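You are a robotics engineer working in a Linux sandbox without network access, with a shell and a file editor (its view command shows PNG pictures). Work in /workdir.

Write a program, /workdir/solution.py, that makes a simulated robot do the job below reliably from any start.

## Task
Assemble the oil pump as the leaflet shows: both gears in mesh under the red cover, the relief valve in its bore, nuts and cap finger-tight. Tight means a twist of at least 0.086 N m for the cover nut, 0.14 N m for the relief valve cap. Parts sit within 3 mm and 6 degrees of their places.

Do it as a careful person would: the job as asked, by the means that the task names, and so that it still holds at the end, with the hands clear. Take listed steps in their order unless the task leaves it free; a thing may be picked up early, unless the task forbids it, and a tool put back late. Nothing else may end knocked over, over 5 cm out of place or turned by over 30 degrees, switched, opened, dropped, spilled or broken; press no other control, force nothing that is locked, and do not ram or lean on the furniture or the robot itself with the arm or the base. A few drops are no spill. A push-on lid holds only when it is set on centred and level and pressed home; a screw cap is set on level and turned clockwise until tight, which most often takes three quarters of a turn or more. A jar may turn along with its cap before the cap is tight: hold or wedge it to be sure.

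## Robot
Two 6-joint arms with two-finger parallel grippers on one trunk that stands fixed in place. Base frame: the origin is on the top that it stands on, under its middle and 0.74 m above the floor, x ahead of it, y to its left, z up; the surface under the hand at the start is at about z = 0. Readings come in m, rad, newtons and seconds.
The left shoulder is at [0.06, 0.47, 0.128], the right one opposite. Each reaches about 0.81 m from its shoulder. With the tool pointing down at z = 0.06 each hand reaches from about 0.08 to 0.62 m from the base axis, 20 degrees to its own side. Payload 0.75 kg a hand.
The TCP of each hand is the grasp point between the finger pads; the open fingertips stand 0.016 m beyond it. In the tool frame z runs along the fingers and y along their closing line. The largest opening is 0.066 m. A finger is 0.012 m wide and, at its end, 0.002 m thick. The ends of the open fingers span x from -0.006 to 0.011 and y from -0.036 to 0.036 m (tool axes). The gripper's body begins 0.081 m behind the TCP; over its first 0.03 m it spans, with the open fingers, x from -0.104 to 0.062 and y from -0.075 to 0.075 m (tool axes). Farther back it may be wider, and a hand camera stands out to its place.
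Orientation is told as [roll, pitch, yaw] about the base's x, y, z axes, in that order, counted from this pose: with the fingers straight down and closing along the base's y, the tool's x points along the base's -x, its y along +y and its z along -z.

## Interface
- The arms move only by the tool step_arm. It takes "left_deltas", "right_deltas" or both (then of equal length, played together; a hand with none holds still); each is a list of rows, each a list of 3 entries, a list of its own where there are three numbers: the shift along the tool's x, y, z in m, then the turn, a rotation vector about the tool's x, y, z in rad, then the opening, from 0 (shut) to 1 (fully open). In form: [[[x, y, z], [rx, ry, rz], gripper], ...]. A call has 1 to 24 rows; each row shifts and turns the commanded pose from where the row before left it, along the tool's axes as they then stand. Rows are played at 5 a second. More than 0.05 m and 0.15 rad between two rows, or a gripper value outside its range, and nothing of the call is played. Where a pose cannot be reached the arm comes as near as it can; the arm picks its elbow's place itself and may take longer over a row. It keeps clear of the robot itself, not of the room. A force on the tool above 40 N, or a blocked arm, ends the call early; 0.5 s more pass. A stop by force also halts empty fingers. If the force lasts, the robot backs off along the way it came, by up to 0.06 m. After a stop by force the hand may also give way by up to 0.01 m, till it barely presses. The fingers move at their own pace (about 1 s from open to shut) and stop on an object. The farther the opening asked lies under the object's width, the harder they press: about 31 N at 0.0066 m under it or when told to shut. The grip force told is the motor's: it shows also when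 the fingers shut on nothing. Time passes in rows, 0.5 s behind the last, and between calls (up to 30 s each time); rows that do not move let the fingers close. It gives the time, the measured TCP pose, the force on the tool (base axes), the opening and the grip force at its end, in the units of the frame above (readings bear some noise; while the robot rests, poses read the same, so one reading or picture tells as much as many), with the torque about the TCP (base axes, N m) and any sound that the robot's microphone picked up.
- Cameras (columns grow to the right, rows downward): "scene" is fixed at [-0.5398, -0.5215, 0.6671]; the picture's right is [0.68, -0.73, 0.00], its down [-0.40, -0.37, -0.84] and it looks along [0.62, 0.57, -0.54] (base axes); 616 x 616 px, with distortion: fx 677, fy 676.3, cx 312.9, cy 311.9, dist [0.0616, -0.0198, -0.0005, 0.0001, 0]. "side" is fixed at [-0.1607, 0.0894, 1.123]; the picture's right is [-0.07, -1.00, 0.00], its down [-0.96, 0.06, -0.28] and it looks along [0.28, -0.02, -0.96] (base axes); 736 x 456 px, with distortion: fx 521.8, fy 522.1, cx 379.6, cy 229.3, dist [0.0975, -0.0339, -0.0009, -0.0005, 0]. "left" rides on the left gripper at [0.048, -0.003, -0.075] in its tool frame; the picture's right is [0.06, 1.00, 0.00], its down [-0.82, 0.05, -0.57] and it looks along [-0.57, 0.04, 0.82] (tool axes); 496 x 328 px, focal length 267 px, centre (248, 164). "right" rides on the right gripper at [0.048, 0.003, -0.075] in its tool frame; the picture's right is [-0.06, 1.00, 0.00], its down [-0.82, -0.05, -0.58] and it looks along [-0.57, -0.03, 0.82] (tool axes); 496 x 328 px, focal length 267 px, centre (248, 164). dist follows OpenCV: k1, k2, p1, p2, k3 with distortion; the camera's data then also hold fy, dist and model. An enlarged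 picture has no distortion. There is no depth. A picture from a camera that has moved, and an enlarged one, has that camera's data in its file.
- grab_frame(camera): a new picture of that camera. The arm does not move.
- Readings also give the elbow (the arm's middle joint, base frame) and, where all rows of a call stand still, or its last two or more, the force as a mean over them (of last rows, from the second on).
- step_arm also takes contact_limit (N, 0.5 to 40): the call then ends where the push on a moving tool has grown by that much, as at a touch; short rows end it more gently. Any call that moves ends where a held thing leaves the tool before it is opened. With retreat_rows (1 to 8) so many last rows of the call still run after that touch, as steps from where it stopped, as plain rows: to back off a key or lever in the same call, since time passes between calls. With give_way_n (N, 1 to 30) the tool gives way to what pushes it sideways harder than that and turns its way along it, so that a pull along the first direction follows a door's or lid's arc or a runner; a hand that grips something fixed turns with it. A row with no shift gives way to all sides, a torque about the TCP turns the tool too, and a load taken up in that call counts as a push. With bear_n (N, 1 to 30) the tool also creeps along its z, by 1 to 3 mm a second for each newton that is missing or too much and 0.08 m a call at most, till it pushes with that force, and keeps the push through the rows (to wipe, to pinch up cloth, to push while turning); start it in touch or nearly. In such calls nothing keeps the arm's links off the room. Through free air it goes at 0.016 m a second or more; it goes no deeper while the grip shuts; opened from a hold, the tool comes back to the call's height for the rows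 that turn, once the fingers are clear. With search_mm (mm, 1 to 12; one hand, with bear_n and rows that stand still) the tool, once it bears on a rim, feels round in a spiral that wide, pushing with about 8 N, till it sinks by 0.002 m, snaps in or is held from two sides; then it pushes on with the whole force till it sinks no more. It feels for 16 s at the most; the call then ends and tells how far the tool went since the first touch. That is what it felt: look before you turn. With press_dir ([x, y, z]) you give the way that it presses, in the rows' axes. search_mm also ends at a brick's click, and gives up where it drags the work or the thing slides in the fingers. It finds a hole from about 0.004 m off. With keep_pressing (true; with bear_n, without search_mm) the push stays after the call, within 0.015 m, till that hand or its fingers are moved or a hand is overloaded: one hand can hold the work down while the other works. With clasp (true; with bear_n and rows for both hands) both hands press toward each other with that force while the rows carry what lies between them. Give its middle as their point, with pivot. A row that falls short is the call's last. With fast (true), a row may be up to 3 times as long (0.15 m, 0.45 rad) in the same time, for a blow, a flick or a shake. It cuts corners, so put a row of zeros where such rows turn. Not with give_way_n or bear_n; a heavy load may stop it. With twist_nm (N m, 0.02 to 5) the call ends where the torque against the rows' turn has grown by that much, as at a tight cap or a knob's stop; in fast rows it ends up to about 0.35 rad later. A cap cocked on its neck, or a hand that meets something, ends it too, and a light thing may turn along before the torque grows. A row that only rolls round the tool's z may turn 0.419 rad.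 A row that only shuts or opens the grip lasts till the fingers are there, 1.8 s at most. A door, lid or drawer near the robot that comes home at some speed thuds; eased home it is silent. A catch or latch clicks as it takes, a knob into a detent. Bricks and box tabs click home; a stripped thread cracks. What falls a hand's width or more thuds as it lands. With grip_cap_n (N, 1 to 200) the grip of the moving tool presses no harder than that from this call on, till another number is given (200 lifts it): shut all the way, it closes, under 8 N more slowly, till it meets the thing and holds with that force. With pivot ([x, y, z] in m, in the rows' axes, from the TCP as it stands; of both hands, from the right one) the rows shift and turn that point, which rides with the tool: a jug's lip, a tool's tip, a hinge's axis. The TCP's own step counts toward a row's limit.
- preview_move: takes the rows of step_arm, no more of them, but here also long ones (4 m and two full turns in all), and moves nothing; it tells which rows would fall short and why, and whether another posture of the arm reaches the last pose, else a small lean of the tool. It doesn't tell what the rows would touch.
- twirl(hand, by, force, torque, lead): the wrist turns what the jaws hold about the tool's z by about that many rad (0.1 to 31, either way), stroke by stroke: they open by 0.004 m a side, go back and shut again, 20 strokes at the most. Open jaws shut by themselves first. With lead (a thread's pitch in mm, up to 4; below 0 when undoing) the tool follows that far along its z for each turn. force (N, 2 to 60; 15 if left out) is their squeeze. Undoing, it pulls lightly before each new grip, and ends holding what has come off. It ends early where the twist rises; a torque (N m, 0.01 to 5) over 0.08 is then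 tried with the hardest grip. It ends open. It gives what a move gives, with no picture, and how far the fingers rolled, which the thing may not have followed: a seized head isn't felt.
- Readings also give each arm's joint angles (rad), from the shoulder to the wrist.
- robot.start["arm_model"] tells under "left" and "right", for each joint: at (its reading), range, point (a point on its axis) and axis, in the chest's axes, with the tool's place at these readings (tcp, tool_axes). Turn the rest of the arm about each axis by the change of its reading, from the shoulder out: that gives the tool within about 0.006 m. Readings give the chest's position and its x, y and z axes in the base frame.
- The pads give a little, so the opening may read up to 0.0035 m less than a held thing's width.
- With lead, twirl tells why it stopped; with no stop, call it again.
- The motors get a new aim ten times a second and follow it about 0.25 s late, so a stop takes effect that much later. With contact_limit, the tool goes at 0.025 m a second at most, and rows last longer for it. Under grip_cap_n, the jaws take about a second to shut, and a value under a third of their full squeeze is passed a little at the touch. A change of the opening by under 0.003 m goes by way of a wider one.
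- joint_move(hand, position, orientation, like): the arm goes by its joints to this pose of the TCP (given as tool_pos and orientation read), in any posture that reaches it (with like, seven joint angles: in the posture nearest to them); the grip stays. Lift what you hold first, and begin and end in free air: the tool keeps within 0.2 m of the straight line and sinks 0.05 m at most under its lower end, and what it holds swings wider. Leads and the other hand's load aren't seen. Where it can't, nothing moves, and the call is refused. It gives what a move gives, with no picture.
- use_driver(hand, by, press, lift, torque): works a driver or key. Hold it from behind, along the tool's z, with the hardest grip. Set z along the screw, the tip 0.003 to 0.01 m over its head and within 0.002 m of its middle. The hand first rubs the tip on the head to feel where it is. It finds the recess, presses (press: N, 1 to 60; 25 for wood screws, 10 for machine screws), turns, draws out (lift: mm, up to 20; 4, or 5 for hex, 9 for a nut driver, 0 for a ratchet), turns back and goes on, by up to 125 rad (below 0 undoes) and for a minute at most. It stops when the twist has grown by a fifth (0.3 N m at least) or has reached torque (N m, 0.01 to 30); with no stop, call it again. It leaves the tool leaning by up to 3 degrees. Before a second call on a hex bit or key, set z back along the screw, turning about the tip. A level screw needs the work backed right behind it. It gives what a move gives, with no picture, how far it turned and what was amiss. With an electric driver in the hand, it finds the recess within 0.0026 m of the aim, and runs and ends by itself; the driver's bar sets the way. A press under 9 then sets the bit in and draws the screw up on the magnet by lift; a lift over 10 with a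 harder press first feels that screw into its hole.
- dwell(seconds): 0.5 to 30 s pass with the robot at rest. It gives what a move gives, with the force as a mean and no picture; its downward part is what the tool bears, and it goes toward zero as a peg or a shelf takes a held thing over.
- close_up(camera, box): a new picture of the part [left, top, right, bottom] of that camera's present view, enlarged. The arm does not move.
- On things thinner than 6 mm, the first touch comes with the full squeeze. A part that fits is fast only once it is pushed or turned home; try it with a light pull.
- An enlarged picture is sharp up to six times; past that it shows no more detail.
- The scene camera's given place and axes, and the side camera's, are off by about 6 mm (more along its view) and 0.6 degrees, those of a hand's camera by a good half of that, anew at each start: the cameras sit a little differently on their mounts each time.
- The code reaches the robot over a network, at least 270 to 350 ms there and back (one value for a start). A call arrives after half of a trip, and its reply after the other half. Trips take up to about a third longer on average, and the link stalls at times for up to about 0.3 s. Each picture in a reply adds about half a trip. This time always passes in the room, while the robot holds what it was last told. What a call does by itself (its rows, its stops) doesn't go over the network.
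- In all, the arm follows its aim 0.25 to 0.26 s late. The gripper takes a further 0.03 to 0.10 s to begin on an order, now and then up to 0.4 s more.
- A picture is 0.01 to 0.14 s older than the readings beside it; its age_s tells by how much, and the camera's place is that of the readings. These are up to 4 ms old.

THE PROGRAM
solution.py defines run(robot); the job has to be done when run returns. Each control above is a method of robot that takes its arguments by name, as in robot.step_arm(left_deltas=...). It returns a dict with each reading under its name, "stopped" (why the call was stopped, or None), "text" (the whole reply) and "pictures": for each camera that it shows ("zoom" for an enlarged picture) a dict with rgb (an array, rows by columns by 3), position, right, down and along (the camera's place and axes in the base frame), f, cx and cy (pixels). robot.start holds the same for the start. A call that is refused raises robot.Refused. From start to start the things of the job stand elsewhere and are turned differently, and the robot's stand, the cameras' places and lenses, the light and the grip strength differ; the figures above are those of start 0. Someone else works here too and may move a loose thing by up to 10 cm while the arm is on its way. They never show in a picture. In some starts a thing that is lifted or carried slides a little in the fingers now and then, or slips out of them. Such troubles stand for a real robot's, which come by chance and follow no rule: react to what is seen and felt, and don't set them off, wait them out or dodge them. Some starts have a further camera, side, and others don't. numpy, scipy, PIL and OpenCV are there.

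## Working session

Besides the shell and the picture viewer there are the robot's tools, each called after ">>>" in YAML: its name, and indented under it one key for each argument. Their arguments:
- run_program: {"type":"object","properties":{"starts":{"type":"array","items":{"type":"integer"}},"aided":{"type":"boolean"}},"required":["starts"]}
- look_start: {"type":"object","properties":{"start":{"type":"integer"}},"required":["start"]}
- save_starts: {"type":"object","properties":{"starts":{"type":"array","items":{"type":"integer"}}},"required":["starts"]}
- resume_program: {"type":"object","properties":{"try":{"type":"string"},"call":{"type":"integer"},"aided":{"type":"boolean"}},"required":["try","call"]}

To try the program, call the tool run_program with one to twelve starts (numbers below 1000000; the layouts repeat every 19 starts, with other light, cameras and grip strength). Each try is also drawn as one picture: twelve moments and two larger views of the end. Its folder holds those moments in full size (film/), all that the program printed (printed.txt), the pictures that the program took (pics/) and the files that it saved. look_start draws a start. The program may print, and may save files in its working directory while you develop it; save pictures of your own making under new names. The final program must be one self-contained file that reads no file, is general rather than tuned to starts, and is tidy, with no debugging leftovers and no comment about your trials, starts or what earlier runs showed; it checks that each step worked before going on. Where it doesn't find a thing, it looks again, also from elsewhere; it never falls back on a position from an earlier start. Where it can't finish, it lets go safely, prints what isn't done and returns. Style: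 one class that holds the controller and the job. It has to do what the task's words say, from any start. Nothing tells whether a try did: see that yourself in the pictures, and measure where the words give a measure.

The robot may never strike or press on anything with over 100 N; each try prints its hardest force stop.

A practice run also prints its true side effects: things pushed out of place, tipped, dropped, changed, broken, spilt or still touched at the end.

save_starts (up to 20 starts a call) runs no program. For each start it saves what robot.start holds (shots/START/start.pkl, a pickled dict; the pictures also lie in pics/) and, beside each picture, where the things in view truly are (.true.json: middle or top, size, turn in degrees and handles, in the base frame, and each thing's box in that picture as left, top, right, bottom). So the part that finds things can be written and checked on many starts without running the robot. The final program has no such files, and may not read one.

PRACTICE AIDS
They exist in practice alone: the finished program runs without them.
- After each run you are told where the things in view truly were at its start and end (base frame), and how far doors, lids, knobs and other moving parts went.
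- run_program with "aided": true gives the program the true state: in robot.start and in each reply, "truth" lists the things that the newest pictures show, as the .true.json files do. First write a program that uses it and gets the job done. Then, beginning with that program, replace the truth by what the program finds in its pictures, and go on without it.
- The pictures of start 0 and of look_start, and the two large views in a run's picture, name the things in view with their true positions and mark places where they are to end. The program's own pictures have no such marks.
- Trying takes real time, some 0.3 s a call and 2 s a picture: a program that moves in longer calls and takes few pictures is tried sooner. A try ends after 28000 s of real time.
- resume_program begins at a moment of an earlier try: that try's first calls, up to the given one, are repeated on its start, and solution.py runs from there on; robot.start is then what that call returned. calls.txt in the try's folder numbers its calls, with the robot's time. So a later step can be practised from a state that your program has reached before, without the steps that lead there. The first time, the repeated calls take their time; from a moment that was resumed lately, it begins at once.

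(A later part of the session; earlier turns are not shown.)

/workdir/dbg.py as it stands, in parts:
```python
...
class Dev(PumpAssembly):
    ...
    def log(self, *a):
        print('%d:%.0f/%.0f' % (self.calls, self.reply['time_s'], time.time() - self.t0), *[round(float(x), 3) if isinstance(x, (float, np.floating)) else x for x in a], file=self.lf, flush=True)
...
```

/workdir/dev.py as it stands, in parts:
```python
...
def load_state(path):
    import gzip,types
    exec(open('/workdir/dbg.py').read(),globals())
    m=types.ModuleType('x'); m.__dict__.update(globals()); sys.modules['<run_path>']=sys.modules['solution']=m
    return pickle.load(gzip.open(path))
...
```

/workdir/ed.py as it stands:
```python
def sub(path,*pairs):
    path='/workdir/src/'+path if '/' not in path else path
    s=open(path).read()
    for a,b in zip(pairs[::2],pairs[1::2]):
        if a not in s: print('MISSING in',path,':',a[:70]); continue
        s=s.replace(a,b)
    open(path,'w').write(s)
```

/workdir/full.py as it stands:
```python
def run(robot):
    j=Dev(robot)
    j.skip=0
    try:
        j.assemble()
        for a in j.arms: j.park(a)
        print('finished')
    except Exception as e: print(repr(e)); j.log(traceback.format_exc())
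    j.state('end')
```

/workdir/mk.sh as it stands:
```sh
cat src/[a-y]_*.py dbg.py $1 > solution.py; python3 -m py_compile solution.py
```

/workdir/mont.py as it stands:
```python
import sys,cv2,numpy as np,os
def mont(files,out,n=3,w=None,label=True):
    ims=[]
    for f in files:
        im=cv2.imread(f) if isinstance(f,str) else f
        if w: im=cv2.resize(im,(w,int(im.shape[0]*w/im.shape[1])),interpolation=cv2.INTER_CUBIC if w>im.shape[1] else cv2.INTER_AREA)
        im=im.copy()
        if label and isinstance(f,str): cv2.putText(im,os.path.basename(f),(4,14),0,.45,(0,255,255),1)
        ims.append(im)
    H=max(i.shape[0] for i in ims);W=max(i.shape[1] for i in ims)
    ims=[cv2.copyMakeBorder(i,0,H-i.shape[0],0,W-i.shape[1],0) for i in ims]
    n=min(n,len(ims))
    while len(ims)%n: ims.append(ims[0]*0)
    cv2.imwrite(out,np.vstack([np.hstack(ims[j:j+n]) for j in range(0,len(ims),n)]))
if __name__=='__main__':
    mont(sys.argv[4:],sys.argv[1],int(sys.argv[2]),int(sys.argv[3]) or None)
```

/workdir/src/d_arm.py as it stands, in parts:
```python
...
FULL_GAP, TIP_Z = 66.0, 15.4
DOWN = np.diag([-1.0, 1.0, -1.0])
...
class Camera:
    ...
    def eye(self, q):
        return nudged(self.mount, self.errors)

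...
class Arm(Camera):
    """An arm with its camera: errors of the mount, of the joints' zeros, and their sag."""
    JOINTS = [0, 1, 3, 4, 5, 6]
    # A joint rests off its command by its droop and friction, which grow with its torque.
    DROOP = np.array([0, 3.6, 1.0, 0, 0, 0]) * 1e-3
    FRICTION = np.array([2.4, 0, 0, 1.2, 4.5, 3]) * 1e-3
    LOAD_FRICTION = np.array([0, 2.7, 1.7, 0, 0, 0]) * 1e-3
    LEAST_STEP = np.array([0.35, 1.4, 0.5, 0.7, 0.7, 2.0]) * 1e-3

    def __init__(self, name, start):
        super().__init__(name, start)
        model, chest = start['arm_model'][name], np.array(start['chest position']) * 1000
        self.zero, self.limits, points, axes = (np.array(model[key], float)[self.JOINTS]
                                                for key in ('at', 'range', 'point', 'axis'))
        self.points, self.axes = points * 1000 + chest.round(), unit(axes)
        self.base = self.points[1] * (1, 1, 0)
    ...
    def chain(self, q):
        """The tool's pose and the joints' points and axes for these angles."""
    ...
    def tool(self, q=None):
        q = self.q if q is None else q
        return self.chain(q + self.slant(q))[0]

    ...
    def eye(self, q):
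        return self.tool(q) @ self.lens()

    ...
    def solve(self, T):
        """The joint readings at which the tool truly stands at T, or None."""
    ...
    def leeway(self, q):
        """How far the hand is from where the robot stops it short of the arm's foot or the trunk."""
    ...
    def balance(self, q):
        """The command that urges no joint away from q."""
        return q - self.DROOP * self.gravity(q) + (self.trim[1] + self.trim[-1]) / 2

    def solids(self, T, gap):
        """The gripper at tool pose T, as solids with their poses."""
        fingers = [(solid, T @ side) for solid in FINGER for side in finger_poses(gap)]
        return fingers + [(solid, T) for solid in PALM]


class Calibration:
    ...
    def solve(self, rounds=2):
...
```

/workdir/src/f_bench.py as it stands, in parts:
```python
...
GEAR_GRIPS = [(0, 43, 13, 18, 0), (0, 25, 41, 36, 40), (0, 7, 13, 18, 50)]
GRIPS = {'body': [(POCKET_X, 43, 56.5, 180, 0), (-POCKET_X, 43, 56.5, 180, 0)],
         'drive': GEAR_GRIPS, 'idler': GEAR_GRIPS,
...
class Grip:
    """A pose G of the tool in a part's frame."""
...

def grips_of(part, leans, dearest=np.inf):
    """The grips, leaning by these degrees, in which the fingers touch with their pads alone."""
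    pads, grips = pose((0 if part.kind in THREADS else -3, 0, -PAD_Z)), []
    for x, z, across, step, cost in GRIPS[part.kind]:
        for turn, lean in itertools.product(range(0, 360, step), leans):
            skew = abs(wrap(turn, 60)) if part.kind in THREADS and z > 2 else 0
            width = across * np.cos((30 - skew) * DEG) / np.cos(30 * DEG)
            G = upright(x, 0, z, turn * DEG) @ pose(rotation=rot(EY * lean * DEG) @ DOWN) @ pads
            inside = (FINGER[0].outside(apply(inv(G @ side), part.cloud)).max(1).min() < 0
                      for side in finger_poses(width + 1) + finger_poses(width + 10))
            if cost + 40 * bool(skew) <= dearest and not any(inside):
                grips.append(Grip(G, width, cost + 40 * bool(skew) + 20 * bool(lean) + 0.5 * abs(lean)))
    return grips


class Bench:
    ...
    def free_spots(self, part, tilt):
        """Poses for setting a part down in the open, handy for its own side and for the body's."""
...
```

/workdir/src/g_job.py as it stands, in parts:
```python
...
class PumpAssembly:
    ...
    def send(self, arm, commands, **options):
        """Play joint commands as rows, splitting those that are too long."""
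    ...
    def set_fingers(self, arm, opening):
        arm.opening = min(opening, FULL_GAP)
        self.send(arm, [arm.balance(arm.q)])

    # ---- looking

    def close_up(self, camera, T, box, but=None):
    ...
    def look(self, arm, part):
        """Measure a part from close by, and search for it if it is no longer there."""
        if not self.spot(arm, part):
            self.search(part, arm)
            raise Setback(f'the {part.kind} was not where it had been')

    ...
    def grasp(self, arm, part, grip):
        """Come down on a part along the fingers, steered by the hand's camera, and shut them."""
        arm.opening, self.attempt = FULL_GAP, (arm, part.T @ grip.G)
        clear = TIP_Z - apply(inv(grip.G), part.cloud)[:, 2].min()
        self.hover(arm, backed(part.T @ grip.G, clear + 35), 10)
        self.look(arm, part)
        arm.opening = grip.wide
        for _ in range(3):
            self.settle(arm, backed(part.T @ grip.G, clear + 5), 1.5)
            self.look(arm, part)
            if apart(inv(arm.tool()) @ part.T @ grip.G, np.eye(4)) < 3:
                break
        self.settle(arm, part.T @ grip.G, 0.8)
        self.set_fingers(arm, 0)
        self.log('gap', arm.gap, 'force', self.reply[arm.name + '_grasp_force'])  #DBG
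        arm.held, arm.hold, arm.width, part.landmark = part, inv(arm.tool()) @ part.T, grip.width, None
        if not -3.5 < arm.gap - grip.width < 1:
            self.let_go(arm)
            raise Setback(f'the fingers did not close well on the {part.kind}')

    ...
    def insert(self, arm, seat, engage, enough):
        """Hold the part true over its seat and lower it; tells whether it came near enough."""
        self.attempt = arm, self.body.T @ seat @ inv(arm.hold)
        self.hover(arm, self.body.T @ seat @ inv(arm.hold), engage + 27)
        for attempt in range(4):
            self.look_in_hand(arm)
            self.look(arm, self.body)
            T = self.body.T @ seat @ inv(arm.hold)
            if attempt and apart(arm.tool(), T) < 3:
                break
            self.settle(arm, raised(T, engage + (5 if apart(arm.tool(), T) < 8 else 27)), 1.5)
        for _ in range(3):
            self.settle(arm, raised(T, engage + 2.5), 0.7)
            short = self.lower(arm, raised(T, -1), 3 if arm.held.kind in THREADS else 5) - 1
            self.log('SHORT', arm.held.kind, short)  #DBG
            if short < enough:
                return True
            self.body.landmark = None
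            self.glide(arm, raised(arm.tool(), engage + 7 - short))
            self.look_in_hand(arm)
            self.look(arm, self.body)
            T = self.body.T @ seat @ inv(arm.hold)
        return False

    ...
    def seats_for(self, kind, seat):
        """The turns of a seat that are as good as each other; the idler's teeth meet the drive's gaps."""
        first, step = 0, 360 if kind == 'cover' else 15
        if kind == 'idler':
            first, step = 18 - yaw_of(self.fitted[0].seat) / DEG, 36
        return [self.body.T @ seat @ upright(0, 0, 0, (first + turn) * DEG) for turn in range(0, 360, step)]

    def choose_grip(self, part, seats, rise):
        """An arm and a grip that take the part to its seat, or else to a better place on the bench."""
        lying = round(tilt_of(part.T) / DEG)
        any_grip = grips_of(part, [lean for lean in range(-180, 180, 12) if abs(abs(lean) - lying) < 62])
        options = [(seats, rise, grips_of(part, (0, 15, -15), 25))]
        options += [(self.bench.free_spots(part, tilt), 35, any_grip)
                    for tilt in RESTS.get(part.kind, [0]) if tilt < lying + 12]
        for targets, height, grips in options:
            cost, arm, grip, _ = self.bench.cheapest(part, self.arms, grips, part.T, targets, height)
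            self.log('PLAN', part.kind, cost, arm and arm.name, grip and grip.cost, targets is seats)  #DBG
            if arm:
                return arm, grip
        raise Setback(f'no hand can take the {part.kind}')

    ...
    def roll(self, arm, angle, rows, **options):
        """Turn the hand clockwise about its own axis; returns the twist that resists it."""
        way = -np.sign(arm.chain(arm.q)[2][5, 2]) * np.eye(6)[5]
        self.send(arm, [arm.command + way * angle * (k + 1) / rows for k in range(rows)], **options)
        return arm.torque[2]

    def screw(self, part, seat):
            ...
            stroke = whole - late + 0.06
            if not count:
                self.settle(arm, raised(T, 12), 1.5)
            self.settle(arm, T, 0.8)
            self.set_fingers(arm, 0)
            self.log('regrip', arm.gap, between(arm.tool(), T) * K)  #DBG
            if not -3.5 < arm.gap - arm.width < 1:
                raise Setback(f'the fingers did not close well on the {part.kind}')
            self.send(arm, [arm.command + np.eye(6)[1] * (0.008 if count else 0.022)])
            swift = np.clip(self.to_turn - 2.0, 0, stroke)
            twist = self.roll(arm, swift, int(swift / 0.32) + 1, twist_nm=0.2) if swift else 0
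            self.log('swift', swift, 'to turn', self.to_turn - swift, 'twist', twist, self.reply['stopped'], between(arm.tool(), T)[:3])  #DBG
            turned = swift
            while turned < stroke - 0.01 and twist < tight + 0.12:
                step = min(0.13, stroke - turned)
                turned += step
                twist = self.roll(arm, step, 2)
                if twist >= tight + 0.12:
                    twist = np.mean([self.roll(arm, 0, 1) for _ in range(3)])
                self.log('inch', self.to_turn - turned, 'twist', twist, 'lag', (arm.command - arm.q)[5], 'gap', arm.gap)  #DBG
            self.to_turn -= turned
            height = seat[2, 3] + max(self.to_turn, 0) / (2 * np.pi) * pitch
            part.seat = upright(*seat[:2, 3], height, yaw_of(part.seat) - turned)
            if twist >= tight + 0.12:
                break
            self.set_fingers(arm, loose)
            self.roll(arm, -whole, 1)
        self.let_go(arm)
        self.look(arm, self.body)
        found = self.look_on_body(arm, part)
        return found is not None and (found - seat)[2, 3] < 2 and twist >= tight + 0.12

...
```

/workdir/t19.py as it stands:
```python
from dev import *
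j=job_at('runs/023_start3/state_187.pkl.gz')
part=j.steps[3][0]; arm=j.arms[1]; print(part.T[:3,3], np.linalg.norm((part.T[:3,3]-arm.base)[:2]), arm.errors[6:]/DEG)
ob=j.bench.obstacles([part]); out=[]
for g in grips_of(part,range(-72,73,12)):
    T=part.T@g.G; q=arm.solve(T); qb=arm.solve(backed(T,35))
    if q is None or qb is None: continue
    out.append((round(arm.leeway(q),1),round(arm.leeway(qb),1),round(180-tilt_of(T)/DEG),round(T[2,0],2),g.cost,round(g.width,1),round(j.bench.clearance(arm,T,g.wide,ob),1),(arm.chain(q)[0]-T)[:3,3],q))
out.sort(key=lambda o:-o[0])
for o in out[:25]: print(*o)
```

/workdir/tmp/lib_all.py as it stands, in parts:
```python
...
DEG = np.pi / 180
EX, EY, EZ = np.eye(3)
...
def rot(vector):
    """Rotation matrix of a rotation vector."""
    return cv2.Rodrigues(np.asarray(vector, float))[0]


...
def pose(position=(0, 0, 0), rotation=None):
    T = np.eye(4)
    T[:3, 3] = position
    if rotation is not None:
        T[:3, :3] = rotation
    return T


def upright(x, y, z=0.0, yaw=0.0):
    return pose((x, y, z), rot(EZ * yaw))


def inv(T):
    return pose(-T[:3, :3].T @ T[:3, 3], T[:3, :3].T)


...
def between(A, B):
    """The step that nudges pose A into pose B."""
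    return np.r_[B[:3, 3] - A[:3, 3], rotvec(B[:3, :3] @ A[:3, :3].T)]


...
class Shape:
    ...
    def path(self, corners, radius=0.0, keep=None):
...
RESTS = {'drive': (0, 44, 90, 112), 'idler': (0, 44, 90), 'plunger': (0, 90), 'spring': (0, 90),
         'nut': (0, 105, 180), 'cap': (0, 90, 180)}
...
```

```bash
cd /workdir; tail -12 dev.py; cat >> dev.py <<'E'
def job_at(path):
    st=load_state(path); j=Dev.__new__(Dev); j.__dict__.update(st); j.log=print; return j
E
sed -i '2,3d' t19.py; sed -i "1a j=job_at('runs/023_start3/state_187.pkl.gz')" t19.py; python3 t19.py
```

```text
def undist(p):
    if 'dist' not in p: return p
    K=np.array([[p['f'],0,p['cx']-.5],[0,p['fy'],p['cy']-.5],[0,0,1]]); K2=K.copy(); K2[1,1]=p['f']
    q=dict(p); q['rgb']=cv2.undistort(p['rgb'],K,p['dist'],None,K2); return q
def load_state(path):
    import gzip,types
    exec(open('/workdir/dbg.py').read(),globals())
    m=types.ModuleType('x'); m.__dict__.update(globals()); sys.modules['<run_path>']=sys.modules['solution']=m
    return pickle.load(gzip.open(path))
def pic(d,n):
    k=[int(l.split()[0]) for l in open(d+'/calls.txt') if 'close_up' in l].index(n); n=sorted(int(os.path.basename(f).split('_')[0]) for f in glob.glob(d+'/pics/*_zoom.png'))[k]
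    p=json.load(open(f'{d}/pics/{n:03d}_zoom.json')); p['rgb']=cv2.imread(f'{d}/pics/{n:03d}_zoom.png')[:,:,::-1]; return p
[ 120.38 -364.39    0.  ] 121.65792634423562 [ 1.38 -0.17  0.4  -2.3  -1.25  0.9   0.    0.02  0.01  0.06  0.31  0.  ]
8.4 41.0 72 0.95 101.0 19.0 -77.3 [-4.15  2.5   4.32] [ 1.1   0.58  2.19 -0.    1.65 -0.03]
7.5 40.1 72 0.95 96.0 15.2 -70.3 [-3.79  3.04  4.45] [ 1.05  0.56  2.19  0.03  1.67 -0.02]
6.3 35.9 60 0.87 95.0 19.0 -52.1 [-4.49  1.84  4.03] [ 1.1   0.42  2.28 -0.    1.51 -0.04]
5.5 35.2 60 0.87 90.0 15.2 -45.1 [-4.23  2.39  4.18] [ 1.05  0.4   2.28  0.03  1.54 -0.02]
5.0 38.0 72 0.95 96.0 15.9 -70.3 [-4.44  1.92  4.25] [ 1.16  0.56  2.2  -0.03  1.66 -0.05]
3.9 29.3 48 0.74 89.0 19.0 -24.7 [-4.64  1.25  3.58] [ 1.09  0.25  2.38  0.    1.37 -0.04]
3.4 28.8 48 0.74 84.0 15.2 -17.7 [-4.48  1.79  3.74] [ 1.04  0.23  2.37  0.03  1.4  -0.02]
3.2 36.5 72 0.95 56.0 14.0 -70.3 [-2.97  4.03  4.64] [0.94 0.56 2.19 0.09 1.67 0.  ]
3.2 36.5 72 0.95 101.0 19.0 -77.3 [-2.98  4.05  4.59] [0.94 0.58 2.19 0.09 1.65 0.  ]
2.9 32.9 60 0.87 90.0 15.9 -45.1 [-4.74  1.27  3.96] [ 1.15  0.39  2.28 -0.03  1.53 -0.05]
1.3 21.3 36 0.59 83.0 19.0 -17.2 [-4.59  0.76  3.02] [ 1.09  0.08  2.48  0.    1.23 -0.05]
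1.2 31.5 60 0.87 50.0 14.0 -45.1 [-3.54  3.41  4.4 ] [0.94 0.4  2.28 0.09 1.53 0.01]
1.2 21.2 36 0.59 78.0 15.2 5.5 [-4.52  1.26  3.19] [ 1.04  0.05  2.48  0.03  1.26 -0.03]
1.2 31.5 60 0.87 95.0 19.0 -52.1 [-3.53  3.42  4.35] [0.94 0.42 2.28 0.09 1.51 0.01]
0.5 26.2 48 0.74 84.0 15.9 -17.7 [-4.85  0.71  3.5 ] [ 1.14  0.22  2.38 -0.03  1.4  -0.06]
-1.0 24.9 48 0.74 89.0 19.0 -24.7 [-3.89  2.79  3.92] [0.95 0.25 2.38 0.09 1.37 0.01]
-1.1 24.9 48 0.74 44.0 14.0 -17.7 [-3.93  2.79  3.97] [0.95 0.23 2.38 0.09 1.4  0.02]
-1.1 12.7 24 0.41 72.0 15.2 5.2 [-4.37  0.82  2.58] [ 1.04 -0.13  2.59  0.03  1.13 -0.03]
-1.3 31.8 72 0.95 96.0 15.2 -70.3 [-2.    4.88  4.81] [0.83 0.55 2.21 0.15 1.66 0.03]
-1.3 12.5 24 0.41 77.0 19.0 -18.1 [-4.34  0.39  2.41] [ 1.08 -0.11  2.6   0.01  1.09 -0.06]
-2.0 18.2 36 0.59 78.0 15.9 -9.7 [-4.78  0.29  2.95] [ 1.13  0.05  2.48 -0.02  1.26 -0.08]
-2.0 31.2 72 0.95 96.0 16.2 -70.3 [-4.89  0.7   4.06] [ 1.26  0.55  2.21 -0.1   1.65 -0.07]
-2.0 31.2 72 0.95 101.0 19.0 -77.3 [-4.89  0.7   4.04] [ 1.26  0.58  2.21 -0.1   1.63 -0.07]
-3.3 26.8 60 0.87 90.0 15.2 -45.1 [-2.7   4.31  4.6 ] [0.84 0.39 2.29 0.15 1.52 0.04]
-3.5 17.0 36 0.59 38.0 14.0 4.4 [-4.13  2.17  3.42] [0.95 0.05 2.48 0.08 1.26 0.03]
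```

```bash
cd /workdir && for d in runs/019_*; do grep "STATE end" $d/log.txt; stat -c %y $d/log.txt; done; cat > /tmp/e.py <<'E'
import sys; sys.path.insert(0,'/workdir')
from ed import sub
sub('f_bench.py',"43, 56.5, 180, 0)","43, 58.7, 180, 0)",
'''def grips_of(part, leans, dearest=np.inf):
    """The grips, leaning by these degrees, in which the fingers touch with their pads alone."""
''','''def grips_of(part, leans, dearest=np.inf, shifts=(0,)):
    """The grips, leaning by these degrees and so far off centre, that touch with the pads alone."""
''',
"        for turn, lean in itertools.product(range(0, 360, step), leans):",
"        for turn, lean, shift in itertools.product(range(0, 360, step), leans, shifts):",
"            G = upright(x, 0, z, turn * DEG) @ pose(rotation=rot(EY * lean * DEG) @ DOWN) @ pads",
"            G = upright(x, 0, z, turn * DEG) @ pose(EX * shift, rot(EY * lean * DEG) @ DOWN) @ pads",
'''            if cost + 40 * bool(skew) <= dearest and not any(inside):
                grips.append(Grip(G, width, cost + 40 * bool(skew) + 20 * bool(lean) + 0.5 * abs(lean)))
''','''            price = cost + 40 * bool(skew) + 6 * abs(shift)
            if price <= dearest and abs(shift) < 0.7 * width and not any(inside):
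                grips.append(Grip(G, width, price + 20 * bool(lean) + 0.5 * abs(lean)))
''')
sub('d_arm.py',
'''    def solids(self, T, gap):''','''    def press(self, force):
        """The change of command that makes the tool bear down with this force."""
        T, points, axes = self.chain(self.q)
        return -force * np.cross(axes, T[:3, 3] - points)[:, 2] / 1000 * self.GIVE

    def solids(self, T, gap):''',
'''    LEAST_STEP =''','''    GIVE = np.array([0, 1, 1, 0, 0, 0]) / 80
    LEAST_STEP =''')
sub('g_job.py',
'''        arm.opening = min(opening, FULL_GAP)
        self.send(arm, [arm.balance(arm.q)])
''','''        """Let the arm rest where it is while the fingers go to an opening, or shut on a part."""
        arm.opening = min(opening, FULL_GAP)
        self.send(arm, [arm.balance(arm.q)] * (3 + int(abs(arm.gap - max(arm.opening, arm.width)) / 12)))
''',
'''        self.set_fingers(arm, 0)
        self.log('gap', arm.gap, 'force', self.reply[arm.name + '_grasp_force'])  #DBG
        arm.held, arm.hold, arm.width, part.landmark = part, inv(arm.tool()) @ part.T, grip.width, None
''','''        arm.width = grip.width
        self.set_fingers(arm, 0)
        self.log('gap', arm.gap, 'force', self.reply[arm.name + '_grasp_force'])  #DBG
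        arm.held, arm.hold, part.landmark = part, inv(arm.tool()) @ part.T, None
''',
'''        any_grip = grips_of(part, [lean for lean in range(-180, 180, 12) if abs(abs(lean) - lying) < 62])
        options = [(seats, rise, grips_of(part, (0, 15, -15), 25))]
        options += [(self.bench.free_spots(part, tilt), 35, any_grip)
                    for tilt in RESTS.get(part.kind, [0]) if tilt < lying + 12]
        for targets, height, grips in options:
''','''        leans = [lean for lean in range(-180, 180, 12) if abs(abs(lean) - lying) < 62]

        def options():
            yield seats, rise, grips_of(part, (0, 15, -15), 25)
            for shifts in ((0,), (4, -4, 7, -7)):
                grips = grips_of(part, leans, np.inf, shifts)
                for tilt in RESTS.get(part.kind, [0]):
                    if tilt < lying + 12:
                        yield self.bench.free_spots(part, tilt), 35, grips

        for targets, height, grips in options():
''',
'''        self.look(arm, self.body)
        for count in range(int(50 / whole) + 3):
''','''        self.look(arm, self.body)
        twists, enough = [0, 0, 0], tight + 0.07
        for count in range(int(50 / whole) + 3):
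''',
'''            self.send(arm, [arm.command + np.eye(6)[1] * (0.008 if count else 0.022)])
''','''            self.send(arm, [arm.command + arm.press(6)])
''',
'''            twist = self.roll(arm, swift, int(swift / 0.32) + 1, twist_nm=0.2) if swift else 0
            self.log('swift', swift, 'to turn', self.to_turn - swift, 'twist', twist, self.reply['stopped'], between(arm.tool(), T)[:3])  #DBG
''','''            if swift:
                self.roll(arm, swift, int(swift / 0.32) + 1, twist_nm=0.2)
            self.log('swift', swift, 'to turn', self.to_turn - swift, 'twist', arm.torque[2], self.reply['stopped'], between(arm.tool(), T)[:3], self.reply[arm.name + '_ft_force'])  #DBG
''',
'''            while turned < stroke - 0.01 and twist < tight + 0.12:
''','''            while turned < stroke - 0.01 and np.mean(twists[-3:]) < enough:
''',
'''                twist = self.roll(arm, step, 2)
                if twist >= tight + 0.12:
                    twist = np.mean([self.roll(arm, 0, 1) for _ in range(3)])
                self.log('inch', self.to_turn - turned, 'twist', twist,''','''                twists.append(self.roll(arm, step, 2))
                self.log('inch', self.to_turn - turned, 'twist', twists[-1],''',
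'''            if twist >= tight + 0.12:
                break
''','''            self.send(arm, [arm.balance(arm.q)])
            if np.mean(twists[-3:]) >= enough:
                break
''',
"and twist >= tight + 0.12","and np.mean(twists[-3:]) >= enough")
E
python3 /tmp/e.py; cat > t19.py <<'E'
from dev import *
j=job_at('runs/023_start3/state_187.pkl.gz')
part,seat,e=j.steps[3]; t0=time.time()
a,g=j.choose_grip(part,j.seats_for('nut',seat),42); print(g.G,g.width,a.leeway(a.solve(part.T@g.G)),time.time()-t0)
print(a.press(6), a.chain(a.q+a.press(6))[0][:3,3]-a.chain(a.q)[0][:3,3])
E
python3 t19.py
```

```text
627:1048/1642 STATE end cpu 85.899
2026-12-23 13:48:34.629287347 +0000
221:405/505 STATE end cpu 54.598
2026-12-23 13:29:38.873239443 +0000
632:1041/1585 STATE end cpu 73.839
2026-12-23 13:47:38.497284980 +0000
581:949/1533 STATE end cpu 66.072
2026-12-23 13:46:45.997282765 +0000
PLAN nut inf None None True
PLAN nut inf None None False
PLAN nut 131.64422233552105 right 80.0 False
[[-0.81  0.   -0.59 13.47]
 [ 0.    1.    0.    0.  ]
 [ 0.59  0.   -0.81 16.9 ]
 [ 0.    0.    0.    1.  ]] 14.0 3.497930300354909 5.9043190479278564
[-0.    0.02  0.02 -0.    0.    0.  ] [ -2.77  -7.03 -11.12]
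```

```bash
cd /workdir && sh mk.sh full.py; df -h /workdir | tail -1
```

```text
/dev/vda        252G  3.1G   79G   4% /
```

>>> run_program:
  starts: [1,3,4,7,8,9,10,11,12,13,14,15]
  aided: true

```text
start 1: the program ran to its end; ended at 1091 s after 629 calls; force stops 0; side effects: none; picture: runs/024_start1/film.png
truly, at the start (base frame, m): oil pump body middle [0.045, -0.3, 0.039], turned -169.0 degrees; drive gear middle [0.123, 0.179, 0.035], turned 133.0 degrees; idler gear middle [0.328, 0.267, 0.025], turned 109.0 degrees; pump cover middle [0.147, 0.014, 0.013], turned -90.0 degrees; relief plunger middle [0.233, -0.04, 0.018], turned 51.0 degrees; relief spring middle [0.171, -0.253, 0.014], turned 118.0 degrees; cover nut middle [0.231, -0.192, 0.006], turned 90.0 degrees; cover nut middle [0.27, -0.044, 0.006], turned -165.0 degrees; relief valve cap middle [0.111, -0.117, 0.017], turned -32.0 degrees; duct tape middle [0.5, -0.35, 0.024], turned -78.0 degrees; leaflet middle [0.416, -0.002, 0.133], turned -96.0 degrees
truly, at the end (base frame, m): oil pump body middle [0.043, -0.283, 0.039], turned -167.0 degrees; drive gear middle [0.058, -0.268, 0.047], turned -34.0 degrees; idler gear middle [0.023, -0.276, 0.037], turned -66.0 degrees; pump cover middle [0.041, -0.272, 0.061], turned -167.0 degrees; relief plunger middle [0.051, -0.321, 0.052], turned -10.0 degrees; relief spring middle [0.052, -0.321, 0.062], turned 149.0 degrees; cover nut middle [-0.008, -0.283, 0.067], turned 28.0 degrees; cover nut middle [0.088, -0.261, 0.067], turned 121.0 degrees; relief valve cap middle [0.051, -0.321, 0.071], turned 148.0 degrees
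Setback('no hand can turn the cap')

start 3: the program ran to its end; ended at 1187 s after 641 calls; force stops 0; side effects: none; picture: runs/024_start3/film.png
truly, at the start (base frame, m): oil pump body middle [0.094, -0.198, 0.039], turned 147.0 degrees; drive gear middle [0.085, -0.016, 0.035], turned 67.0 degrees; idler gear middle [0.236, 0.399, 0.025], turned 71.0 degrees; pump cover middle [0.129, 0.204, 0.013], turned 170.0 degrees; relief plunger middle [0.272, -0.032, 0.018], turned 49.0 degrees; relief spring middle [0.143, -0.085, 0.014], turned -3.0 degrees; cover nut middle [0.119, -0.362, 0.006], turned 52.0 degrees; cover nut middle [0.39, -0.204, 0.006], turned 2.0 degrees; relief valve cap middle [0.235, 0.025, 0.017], turned -41.0 degrees; leaflet middle [0.447, 0.059, 0.133], turned -80.0 degrees; duct tape middle [0.5, -0.35, 0.024], turned -78.0 degrees
truly, at the end (base frame, m): oil pump body middle [0.092, -0.206, 0.039], turned 148.0 degrees; drive gear middle [0.113, -0.205, 0.047], turned -166.0 degrees; idler gear middle [0.083, -0.187, 0.037], turned 120.0 degrees; pump cover middle [0.098, -0.196, 0.061], turned 149.0 degrees; relief plunger middle [0.072, -0.239, 0.052], turned 77.0 degrees; relief spring middle [0.072, -0.239, 0.062], turned 16.0 degrees; cover nut middle [0.056, -0.171, 0.067], turned -35.0 degrees; cover nut middle [0.14, -0.222, 0.067], turned -120.0 degrees; relief valve cap middle [0.072, -0.239, 0.065], turned -161.0 degrees; duct tape middle [0.5, -0.35, 0.024], turned -78.0 degrees; leaflet middle [0.447, 0.059, 0.133], turned -80.0 degrees
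finished

start 4: the program ran to its end; ended at 1246 s after 743 calls; force stops 0; side effects: none; picture: runs/024_start4/film.png
truly, at the start (base frame, m): oil pump body middle [0.152, -0.289, 0.039], turned -172.0 degrees; drive gear middle [0.159, 0.113, 0.035], turned 33.0 degrees; idler gear middle [0.297, 0.398, 0.025], turned -116.0 degrees; pump cover middle [0.053, 0.256, 0.013], turned 173.0 degrees; relief plunger middle [0.112, 0.061, 0.018], turned -175.0 degrees; relief spring middle [0.302, -0.248, 0.014], turned -60.0 degrees; cover nut middle [0.006, -0.136, 0.006], turned 123.0 degrees; cover nut middle [0.214, -0.011, 0.006], turned 26.0 degrees; relief valve cap middle [0.13, -0.073, 0.017], turned 128.0 degrees; leaflet middle [0.435, 0.082, 0.133], turned -108.0 degrees; duct tape middle [0.5, -0.35, 0.024], turned -78.0 degrees
truly, at the end (base frame, m): oil pump body middle [0.141, -0.305, 0.039], turned -172.0 degrees; drive gear middle [0.156, -0.291, 0.047], turned -51.0 degrees; idler gear middle [0.121, -0.296, 0.037], turned -132.0 degrees; pump cover middle [0.139, -0.294, 0.061], turned -172.0 degrees; relief plunger middle [0.146, -0.343, 0.052], turned -77.0 degrees; relief spring middle [0.146, -0.343, 0.062], turned -22.0 degrees; cover nut middle [0.188, -0.287, 0.067], turned -159.0 degrees; cover nut middle [0.09, -0.3, 0.067], turned -163.0 degrees; relief valve cap middle [0.146, -0.343, 0.065], turned 98.0 degrees; duct tape middle [0.5, -0.35, 0.024], turned -78.0 degrees; leaflet middle [0.435, 0.082, 0.133], turned -108.0 degrees
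finished

start 7: the program ran to its end; ended at 975 s after 576 calls; force stops 0; side effects: none; picture: runs/024_start7/film.png
truly, at the start (base frame, m): oil pump body middle [0.124, 0.108, 0.039], turned -84.0 degrees; drive gear middle [0.103, -0.03, 0.035], turned -17.0 degrees; idler gear middle [0.249, 0.239, 0.025], turned 165.0 degrees; pump cover middle [0.046, 0.316, 0.013], turned -1.0 degrees; relief plunger middle [0.32, -0.282, 0.018], turned -134.0 degrees; relief spring middle [0.297, 0.083, 0.014], turned 173.0 degrees; cover nut middle [0.142, -0.159, 0.006], turned -72.0 degrees; cover nut middle [0.183, -0.017, 0.006], turned 153.0 degrees; relief valve cap middle [0.233, -0.088, 0.017], turned -20.0 degrees; leaflet middle [0.432, 0.009, 0.133], turned -93.0 degrees; duct tape middle [0.5, -0.35, 0.024], turned -78.0 degrees
truly, at the end (base frame, m): oil pump body middle [0.12, 0.119, 0.039], turned -83.0 degrees; drive gear middle [0.106, 0.134, 0.047], turned -83.0 degrees; idler gear middle [0.111, 0.099, 0.037], turned -104.0 degrees; pump cover middle [0.109, 0.117, 0.061], turned -83.0 degrees; relief plunger middle [0.158, 0.123, 0.052], turned 129.0 degrees; relief spring middle [0.157, 0.123, 0.062], turned -175.0 degrees; cover nut middle [0.102, 0.166, 0.067], turned -37.0 degrees; cover nut middle [0.115, 0.069, 0.067], turned -88.0 degrees; relief valve cap middle [0.158, 0.124, 0.065], turned 7.0 degrees; duct tape middle [0.5, -0.35, 0.024], turned -78.0 degrees
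finished

start 8: the program ran to its end; ended at 1228 s after 779 calls; force stops 0; side effects: none; picture: runs/024_start8/film.png
truly, at the start (base frame, m): oil pump body middle [0.133, -0.013, 0.039], turned -176.0 degrees; drive gear middle [0.031, -0.327, 0.028], turned -179.0 degrees; idler gear middle [0.161, -0.123, 0.025], turned -94.0 degrees; pump cover middle [0.203, -0.274, 0.013], turned 35.0 degrees; relief plunger middle [0.025, -0.104, 0.018], turned -116.0 degrees; relief spring middle [0.104, 0.257, 0.014], turned 96.0 degrees; cover nut middle [0.247, 0.09, 0.006], turned -126.0 degrees; cover nut middle [0.198, 0.348, 0.006], turned 70.0 degrees; relief valve cap middle [0.114, 0.121, 0.017], turned -137.0 degrees
truly, at the end (base frame, m): oil pump body middle [0.128, -0.01, 0.039], turned 180.0 degrees; drive gear middle [0.145, 0.001, 0.047], turned 60.0 degrees; idler gear middle [0.11, 0.001, 0.037], turned -6.0 degrees; pump cover middle [0.127, 0.001, 0.061], turned -180.0 degrees; relief plunger middle [0.127, -0.049, 0.052], turned 11.0 degrees; relief spring middle [0.128, -0.049, 0.062], turned -126.0 degrees; cover nut middle [0.177, 0.001, 0.067], turned 121.0 degrees; cover nut middle [0.079, 0.001, 0.067], turned 76.0 degrees; relief valve cap middle [0.127, -0.049, 0.065], turned -14.0 degrees
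finished

start 9: the program ran to its end; ended at 1176 s after 628 calls; force stops 0; side effects: none; picture: runs/024_start9/film.png
truly, at the start (base frame, m): oil pump body middle [0.052, -0.165, 0.039], turned 16.0 degrees; drive gear middle [0.25, 0.159, 0.035], turned -86.0 degrees; idler gear middle [0.14, 0.105, 0.025], turned -156.0 degrees; pump cover middle [0.139, 0.334, 0.013], turned 96.0 degrees; relief plunger middle [0.163, -0.27, 0.018], turned -125.0 degrees; relief spring middle [0.026, -0.307, 0.014], turned -66.0 degrees; cover nut middle [0.217, -0.024, 0.006], turned 146.0 degrees; cover nut middle [0.228, -0.092, 0.006], turned -35.0 degrees; relief valve cap middle [0.158, -0.051, 0.017], turned -8.0 degrees; duct tape middle [0.5, -0.35, 0.024], turned -78.0 degrees
truly, at the end (base frame, m): oil pump body middle [0.053, -0.175, 0.039], turned 16.0 degrees; drive gear middle [0.04, -0.191, 0.047], turned 137.0 degrees; idler gear middle [0.073, -0.181, 0.037], turned -50.0 degrees; pump cover middle [0.057, -0.185, 0.061], turned 16.0 degrees; relief plunger middle [0.043, -0.138, 0.052], turned 116.0 degrees; relief spring middle [0.043, -0.139, 0.062], turned 132.0 degrees; cover nut middle [0.104, -0.173, 0.067], turned -151.0 degrees; cover nut middle [0.009, -0.2, 0.068], turned 141.0 degrees; relief valve cap middle [0.043, -0.138, 0.065], turned -120.0 degrees; duct tape middle [0.5, -0.35, 0.024], turned -78.0 degrees
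finished

start 10: the program ran to its end; ended at 991 s after 553 calls; force stops 0; side effects: none; picture: runs/024_start10/film.png
truly, at the start (base frame, m): oil pump body middle [0.172, 0.052, 0.039], turned -84.0 degrees; drive gear middle [0.111, 0.313, 0.02], turned 88.0 degrees; idler gear middle [0.313, 0.318, 0.025], turned 16.0 degrees; pump cover middle [0.079, 0.215, 0.013], turned 165.0 degrees; relief plunger middle [0.028, -0.277, 0.018], turned -177.0 degrees; relief spring middle [0.207, -0.072, 0.014], turned -75.0 degrees; cover nut middle [0.052, -0.096, 0.006], turned 31.0 degrees; cover nut middle [0.157, -0.234, 0.006], turned -33.0 degrees; relief valve cap middle [0.109, -0.349, 0.017], turned 127.0 degrees; leaflet middle [0.382, -0.086, 0.133], turned -89.0 degrees; duct tape middle [0.5, -0.4, 0.024], turned -78.0 degrees
truly, at the end (base frame, m): oil pump body middle [0.171, 0.053, 0.039], turned -84.0 degrees; drive gear middle [0.157, 0.068, 0.047], turned -5.0 degrees; idler gear middle [0.161, 0.034, 0.037], turned 107.0 degrees; pump cover middle [0.16, 0.051, 0.061], turned -84.0 degrees; relief plunger middle [0.209, 0.057, 0.052], turned -50.0 degrees; relief spring middle [0.21, 0.057, 0.062], turned 48.0 degrees; cover nut middle [0.155, 0.1, 0.067], turned 19.0 degrees; cover nut middle [0.164, 0.002, 0.067], turned -69.0 degrees; relief valve cap middle [0.209, 0.056, 0.065], turned -99.0 degrees; duct tape middle [0.5, -0.4, 0.024], turned -78.0 degrees; leaflet middle [0.382, -0.086, 0.133], turned -89.0 degrees
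finished

start 11: the program ran to its end; ended at 1025 s after 621 calls; force stops 0; side effects: none; picture: runs/024_start11/film.png
truly, at the start (base frame, m): oil pump body middle [0.203, -0.097, 0.039], turned -161.0 degrees; drive gear middle [0.279, 0.298, 0.035], turned 143.0 degrees; idler gear middle [0.203, 0.023, 0.025], turned 164.0 degrees; pump cover middle [0.04, 0.247, 0.013], turned 92.0 degrees; relief plunger middle [0.107, 0.082, 0.018], turned -33.0 degrees; relief spring middle [0.174, -0.326, 0.014], turned 67.0 degrees; cover nut middle [0.172, -0.228, 0.006], turned 131.0 degrees; cover nut middle [0.096, -0.2, 0.006], turned 173.0 degrees; relief valve cap middle [0.016, -0.151, 0.017], turned 121.0 degrees; duct tape middle [0.5, -0.45, 0.024], turned -78.0 degrees; leaflet middle [0.444, -0.047, 0.133], turned -104.0 degrees
truly, at the end (base frame, m): oil pump body middle [0.198, -0.109, 0.039], turned -163.0 degrees; drive gear middle [0.211, -0.093, 0.047], turned -46.0 degrees; idler gear middle [0.178, -0.103, 0.037], turned 135.0 degrees; pump cover middle [0.194, -0.099, 0.061], turned -163.0 degrees; relief plunger middle [0.209, -0.146, 0.052], turned -121.0 degrees; relief spring middle [0.209, -0.146, 0.062], turned 116.0 degrees; cover nut middle [0.241, -0.084, 0.067], turned -89.0 degrees; cover nut middle [0.147, -0.113, 0.067], turned 138.0 degrees; relief valve cap middle [0.209, -0.146, 0.065], turned 138.0 degrees; duct tape middle [0.5, -0.45, 0.024], turned -78.0 degrees; leaflet middle [0.444, -0.047, 0.133], turned -104.0 degrees
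finished

start 12: the program ran to its end; ended at 1066 s after 615 calls; force stops 0; side effects: none; picture: runs/024_start12/film.png
truly, at the start (base frame, m): oil pump body middle [0.193, 0.005, 0.039], turned 12.0 degrees; drive gear middle [0.279, 0.379, 0.035], turned -128.0 degrees; idler gear middle [0.101, 0.198, 0.025], turned -76.0 degrees; pump cover middle [0.101, 0.289, 0.013], turned 7.0 degrees; relief plunger middle [0.258, 0.131, 0.018], turned -104.0 degrees; relief spring middle [0.041, -0.094, 0.014], turned 72.0 degrees; cover nut middle [-0.003, -0.216, 0.006], turned -84.0 degrees; cover nut middle [0.099, -0.126, 0.006], turned 53.0 degrees; relief valve cap middle [0.275, -0.154, 0.017], turned -123.0 degrees; leaflet middle [0.455, 0.107, 0.133], turned -91.0 degrees; duct tape middle [0.5, -0.35, 0.024], turned -78.0 degrees
truly, at the end (base frame, m): oil pump body middle [0.185, 0.009, 0.039], turned 15.0 degrees; drive gear middle [0.172, -0.007, 0.047], turned -121.0 degrees; idler gear middle [0.205, 0.002, 0.037], turned -157.0 degrees; pump cover middle [0.188, -0.002, 0.061], turned 14.0 degrees; relief plunger middle [0.176, 0.046, 0.052], turned -121.0 degrees; relief spring middle [0.175, 0.045, 0.062], turned 72.0 degrees; cover nut middle [0.236, 0.01, 0.067], turned -62.0 degrees; cover nut middle [0.141, -0.015, 0.068], turned -57.0 degrees; relief valve cap middle [0.176, 0.046, 0.065], turned 119.0 degrees; duct tape middle [0.5, -0.35, 0.024], turned -78.0 degrees; leaflet middle [0.455, 0.107, 0.133], turned -91.0 degrees
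finished

start 13: the program ran to its end; ended at 891 s after 527 calls; force stops 0; side effects: none; picture: runs/024_start13/film.png
truly, at the start (base frame, m): oil pump body middle [0.224, -0.1, 0.039], turned 79.0 degrees; drive gear middle [0.074, -0.065, 0.035], turned 68.0 degrees; idler gear middle [0.267, 0.253, 0.025], turned -91.0 degrees; pump cover middle [0.032, 0.268, 0.013], turned -39.0 degrees; relief plunger middle [0.105, -0.329, 0.018], turned 62.0 degrees; relief spring middle [0.214, -0.339, 0.014], turned -39.0 degrees; cover nut middle [0.265, -0.236, 0.006], turned 64.0 degrees; cover nut middle [0.004, -0.285, 0.006], turned 52.0 degrees; relief valve cap middle [0.111, -0.194, 0.017], turned -174.0 degrees; duct tape middle [0.5, -0.45, 0.024], turned -78.0 degrees; leaflet middle [0.431, -0.05, 0.133], turned -94.0 degrees
truly, at the end (base frame, m): oil pump body middle [0.22, -0.108, 0.039], turned 77.0 degrees; drive gear middle [0.227, -0.127, 0.047], turned 167.0 degrees; idler gear middle [0.235, -0.093, 0.037], turned -139.0 degrees; pump cover middle [0.231, -0.11, 0.061], turned 78.0 degrees; relief plunger middle [0.182, -0.099, 0.052], turned -10.0 degrees; relief spring middle [0.182, -0.098, 0.062], turned -62.0 degrees; cover nut middle [0.22, -0.158, 0.067], turned 33.0 degrees; cover nut middle [0.242, -0.062, 0.067], turned -148.0 degrees; relief valve cap middle [0.182, -0.099, 0.065], turned 107.0 degrees; duct tape middle [0.5, -0.45, 0.024], turned -78.0 degrees; leaflet middle [0.431, -0.05, 0.133], turned -94.0 degrees
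finished

start 14: the program ran to its end; ended at 258 s after 135 calls; force stops 0; side effects: none; picture: runs/024_start14/film.png
truly, at the start (base frame, m): oil pump body middle [0.144, -0.109, 0.039], turned -71.0 degrees; drive gear middle [0.149, 0.016, 0.035], turned 153.0 degrees; idler gear middle [0.252, 0.035, 0.025], turned 119.0 degrees; pump cover middle [0.013, 0.268, 0.013], turned -47.0 degrees; relief plunger middle [0.249, -0.228, 0.018], turned 92.0 degrees; relief spring middle [0.047, -0.32, 0.014], turned 60.0 degrees; cover nut middle [0.17, -0.35, 0.006], turned -70.0 degrees; cover nut middle [0.021, -0.124, 0.006], turned -176.0 degrees; relief valve cap middle [0.153, -0.276, 0.017], turned 54.0 degrees; duct tape middle [0.5, -0.45, 0.024], turned -78.0 degrees
truly, at the end (base frame, m): oil pump body middle [0.144, -0.109, 0.039], turned -71.0 degrees; drive gear middle [0.127, -0.097, 0.047], turned 34.0 degrees; idler gear middle [0.139, -0.129, 0.037], turned 130.0 degrees; pump cover middle [0.013, 0.268, 0.013], turned -47.0 degrees; relief plunger middle [0.249, -0.228, 0.018], turned 92.0 degrees; relief spring middle [0.047, -0.32, 0.014], turned 60.0 degrees; cover nut middle [0.17, -0.35, 0.006], turned -70.0 degrees; cover nut middle [0.021, -0.124, 0.006], turned -176.0 degrees; relief valve cap middle [0.153, -0.276, 0.017], turned 54.0 degrees; duct tape middle [0.5, -0.45, 0.024], turned -78.0 degrees
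Setback('the left arm was stopped: stopped in row 9 (left hand): the arm was blocked (upper arm on something outside); the commanded pose is now the measured one')

start 15: the program ran to its end; ended at 1109 s after 635 calls; force stops 0; side effects: none; picture: runs/024_start15/film.png
truly, at the start (base frame, m): oil pump body middle [0.139, 0.136, 0.039], turned -126.0 degrees; drive gear middle [0.102, 0.312, 0.02], turned 98.0 degrees; idler gear middle [0.273, 0.376, 0.025], turned 24.0 degrees; pump cover middle [0.014, 0.3, 0.013], turned 97.0 degrees; relief plunger middle [0.172, -0.053, 0.018], turned 124.0 degrees; relief spring middle [-0.005, -0.179, 0.014], turned 25.0 degrees; cover nut middle [0.108, -0.008, 0.006], turned -121.0 degrees; cover nut middle [0.04, -0.093, 0.006], turned -117.0 degrees; relief valve cap middle [0.066, -0.267, 0.017], turned -18.0 degrees; leaflet middle [0.445, 0.03, 0.133], turned -87.0 degrees; duct tape middle [0.5, -0.35, 0.024], turned -78.0 degrees
truly, at the end (base frame, m): oil pump body middle [0.135, 0.143, 0.039], turned -126.0 degrees; drive gear middle [0.136, 0.164, 0.047], turned -18.0 degrees; idler gear middle [0.115, 0.136, 0.037], turned 72.0 degrees; pump cover middle [0.126, 0.15, 0.061], turned -126.0 degrees; relief plunger middle [0.166, 0.12, 0.052], turned -8.0 degrees; relief spring middle [0.166, 0.12, 0.062], turned -152.0 degrees; cover nut middle [0.097, 0.11, 0.067], turned -94.0 degrees; cover nut middle [0.154, 0.19, 0.067], turned 173.0 degrees; relief valve cap middle [0.166, 0.121, 0.065], turned 70.0 degrees; duct tape middle [0.5, -0.35, 0.024], turned -78.0 degrees
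finished
```

```bash
cd /workdir; cat > ev.sh <<'E'
# events of a batch
for d in runs/$1_*; do echo "== $d $(grep -m1 ' force' $d/log.txt | cut -d' ' -f5) $(tail -1 $d/printed.txt | cut -c1-60) $(grep 'STATE end' $d/log.txt | cut -d' ' -f1)"; grep "SETBACK\|lost_\|HIDDEN\|DRAG" $d/log.txt | cut -c1-120 | head -${2:-10}; done
E
sh ev.sh 024 9
```

```text
== runs/024_start1 33.3 Setback('no hand can turn the cap') 629:1090/1396
45:91/175 DRAG right [  46.99 -258.36    0.  ] 454.079
564:983/1283 SETBACK the cap has left the fingers
629:1090/1394 SETBACK no hand can turn the cap
629:1090/1394 SETBACK no hand can turn the cap
629:1090/1395 SETBACK no hand can turn the cap
629:1090/1395 SETBACK no hand can turn the cap
629:1090/1395 SETBACK no hand can turn the cap
629:1090/1395 SETBACK no hand can turn the cap
629:1090/1395 SETBACK no hand can turn the cap
== runs/024_start10 20.7 finished 553:991/1302
== runs/024_start11 25.6 finished 621:1025/1375
== runs/024_start12 32.9 finished 615:1066/1373
182:317/440 SETBACK the nut did not go in
375:660/798 SETBACK the fingers did not close well on the nut
== runs/024_start13 24.2 finished 527:891/1113
== runs/024_start14 33.1 Setback('the left arm was stopped: stopped in row 9 (left ha 135:258/377
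109:214/341 SETBACK the left arm was stopped: stopped in row 19 (left hand): the arm was blocked; the commanded pose is 
111:217/343 SETBACK the left arm was stopped: stopped in row 4 (left hand): the arm was blocked (upper arm on something 
113:220/346 SETBACK the left arm was stopped: stopped in row 3 (left hand): the arm was blocked (upper arm on something 
115:223/348 SETBACK the left arm was stopped: stopped in row 4 (left hand): the arm was blocked (upper arm on something 
117:226/350 SETBACK the left arm was stopped: stopped in row 4 (left hand): the arm was blocked; the commanded pose is n
119:229/353 SETBACK the left arm was stopped: stopped in row 4 (left hand): the arm was blocked (upper arm on something 
121:232/356 SETBACK the left arm was stopped: stopped in row 4 (left hand): the arm was blocked (upper arm on something 
123:237/360 SETBACK the left arm was stopped: stopped in row 14 (left hand): the arm was blocked (upper arm on something
125:240/362 SETBACK the left arm was stopped: stopped in row 6 (left hand): the arm was blocked; the commanded pose is n
== runs/024_start15 32.9 finished 635:1109/1365
534:939/1121 SETBACK the cap did not go in
== runs/024_start3 32.0 finished 641:1187/1421
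89:184/308 SETBACK the left arm was stopped: stopped in row 8 (left hand): the held thing left the tool; the commanded p
132:284/426 SETBACK the right arm has no clear way
218:451/533 SETBACK the fingers did not close well on the nut
== runs/024_start4 22.9 finished 743:1246/1550
171:348/441 HIDDEN body
== runs/024_start7 33.0 finished 576:974/1269
== runs/024_start8 33.4 finished 779:1228/1499
82:155/290 #39 lost_idler share 0.0 549 T [ 161.87 -114.9     3.18] yaw 20.3 tilt 1.7 lm 7
84:155/302 SETBACK the idler was not where it had been
302:498/612 SETBACK the fingers did not close well on the nut
== runs/024_start9 30.5 finished 628:1176/1462
78:198/368 #35 lost_drive share 0.185 648 T [107.58   7.77  -0.23] yaw 28.9 tilt 6.9 lm 13
80:198/378 SETBACK the drive was not where it had been
```

```bash
cd /workdir && cat > tw.py <<'E'
import sys,glob
for d in sorted(glob.glob('runs/%s_*'%sys.argv[1])):
    I=[];z=''
    for l in open(d+'/log.txt'):
        p=l.split()
        if ' inch ' in l: I.append((float(p[2]),float(p[4]),float(p[8])))
        if ' on body ' in l: z=l[l.index('[')+1:].split()[2]
        if 'DONE nut' in l or 'DONE cap' in l:
            print(d[9:],p[3],'at %.2f'%I[-1][0],[round(i[1]*100) for i in I[-8:]],'gap+%.1f'%(I[-1][2]-I[0][2]),'z',z); I=[]
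E
python3 tw.py 024
```

```text
start1 nut at -5.58 [8, 3, 5, 2, 5, 5, 13, 30] gap+0.0 z 0.72
start1 nut at -0.68 [3, 5, 5, 6, -1, 13, 16, 23] gap+0.0 z 0.33
start10 nut at -0.67 [5, 3, 4, 7, 1, 11, 14, 27] gap+0.0 z 0.76
start10 nut at -0.67 [-1, 1, 1, -2, 9, 13, 23, 23] gap+0.0 z 0.58
start10 cap at -0.34 [-2, 7, 4, 9, 9, 22, 29, 36] gap+0.0 z -0.78
start11 nut at -0.27 [-5, -1, -8, 1, 4, 10, 16, 23] gap+0.2 z 0.32
start11 nut at -0.80 [0, 2, 1, -1, 3, 13, 23, 31] gap+0.3 z 0.86
start11 cap at -0.34 [-5, 3, 5, 1, 6, 14, 26, 27] gap+0.0 z -0.83
start12 nut at -0.84 [7, 0, 5, 4, 6, 13, 17, 23] gap+0.0 z -1.49
start12 nut at -2.53 [8, 15, 9, 9, 9, 13, 19, 27] gap+0.0 z 1.41
start12 cap at -0.08 [1, 2, 7, 6, 10, 19, 21, 47] gap+0.0 z -1.65
start13 nut at -0.44 [-1, 2, 2, 0, 4, 6, 18, 23] gap+0.4 z 0.72
start13 nut at -0.65 [1, 5, 6, 1, 7, 12, 14, 33] gap+0.4 z 0.47
start13 cap at -0.34 [0, -4, -4, -2, 9, 18, 21, 39] gap+0.0 z -0.82
start15 nut at -0.62 [-1, 6, 6, 10, 4, 11, 17, 24] gap+0.0 z 0.18
start15 nut at -0.40 [2, 1, 8, 5, 7, 6, 20, 25] gap+0.0 z 0.41
start15 cap at -0.08 [10, 10, 6, 5, 13, 19, 20, 28] gap+0.0 z -0.36
start3 nut at -0.62 [5, 2, 5, -1, 9, 11, 24, 27] gap+0.0 z 0.26
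start3 nut at -0.40 [1, 3, 4, 5, 5, 9, 18, 25] gap+0.0 z 0.73
start3 cap at 0.05 [5, 1, 0, 4, 3, 15, 24, 26] gap+0.0 z -1.18
start4 nut at -0.31 [6, 6, 6, 4, 7, 15, 23, 26] gap+0.0 z 0.18
start4 nut at -0.86 [3, 4, 0, 6, 0, 7, 16, 30] gap+0.0 z 0.76
start4 cap at 0.04 [3, 3, 4, 1, 7, 20, 30, 33] gap+0.0 z -1.01
start7 nut at -0.69 [-2, 1, 7, 6, 6, 11, 15, 32] gap+0.0 z 0.48
start7 nut at -0.42 [-1, -3, 0, -3, 0, 5, 17, 25] gap+0.0 z 0.95
start7 cap at -0.34 [8, 7, 5, 6, 11, 19, 29, 55] gap+0.3 z -0.43
start8 nut at -0.87 [6, 3, 6, 4, 5, 12, 20, 22] gap+0.1 z -0.37
start8 nut at -0.66 [4, 1, 1, 1, 2, 11, 17, 24] gap+0.1 z -0.12
start8 cap at -0.32 [5, 5, 7, 4, 15, 18, 23, 28] gap+0.0 z -1.18
start9 nut at -0.68 [4, 2, 1, 3, 7, 13, 21, 22] gap+0.2 z 0.36
start9 nut at -0.09 [5, 1, 9, 13, 3, 12, 17, 21] gap+0.0 z 0.32
start9 cap at -0.34 [2, 3, 2, 4, 14, 20, 27, 48] gap+0.3 z -0.14
```

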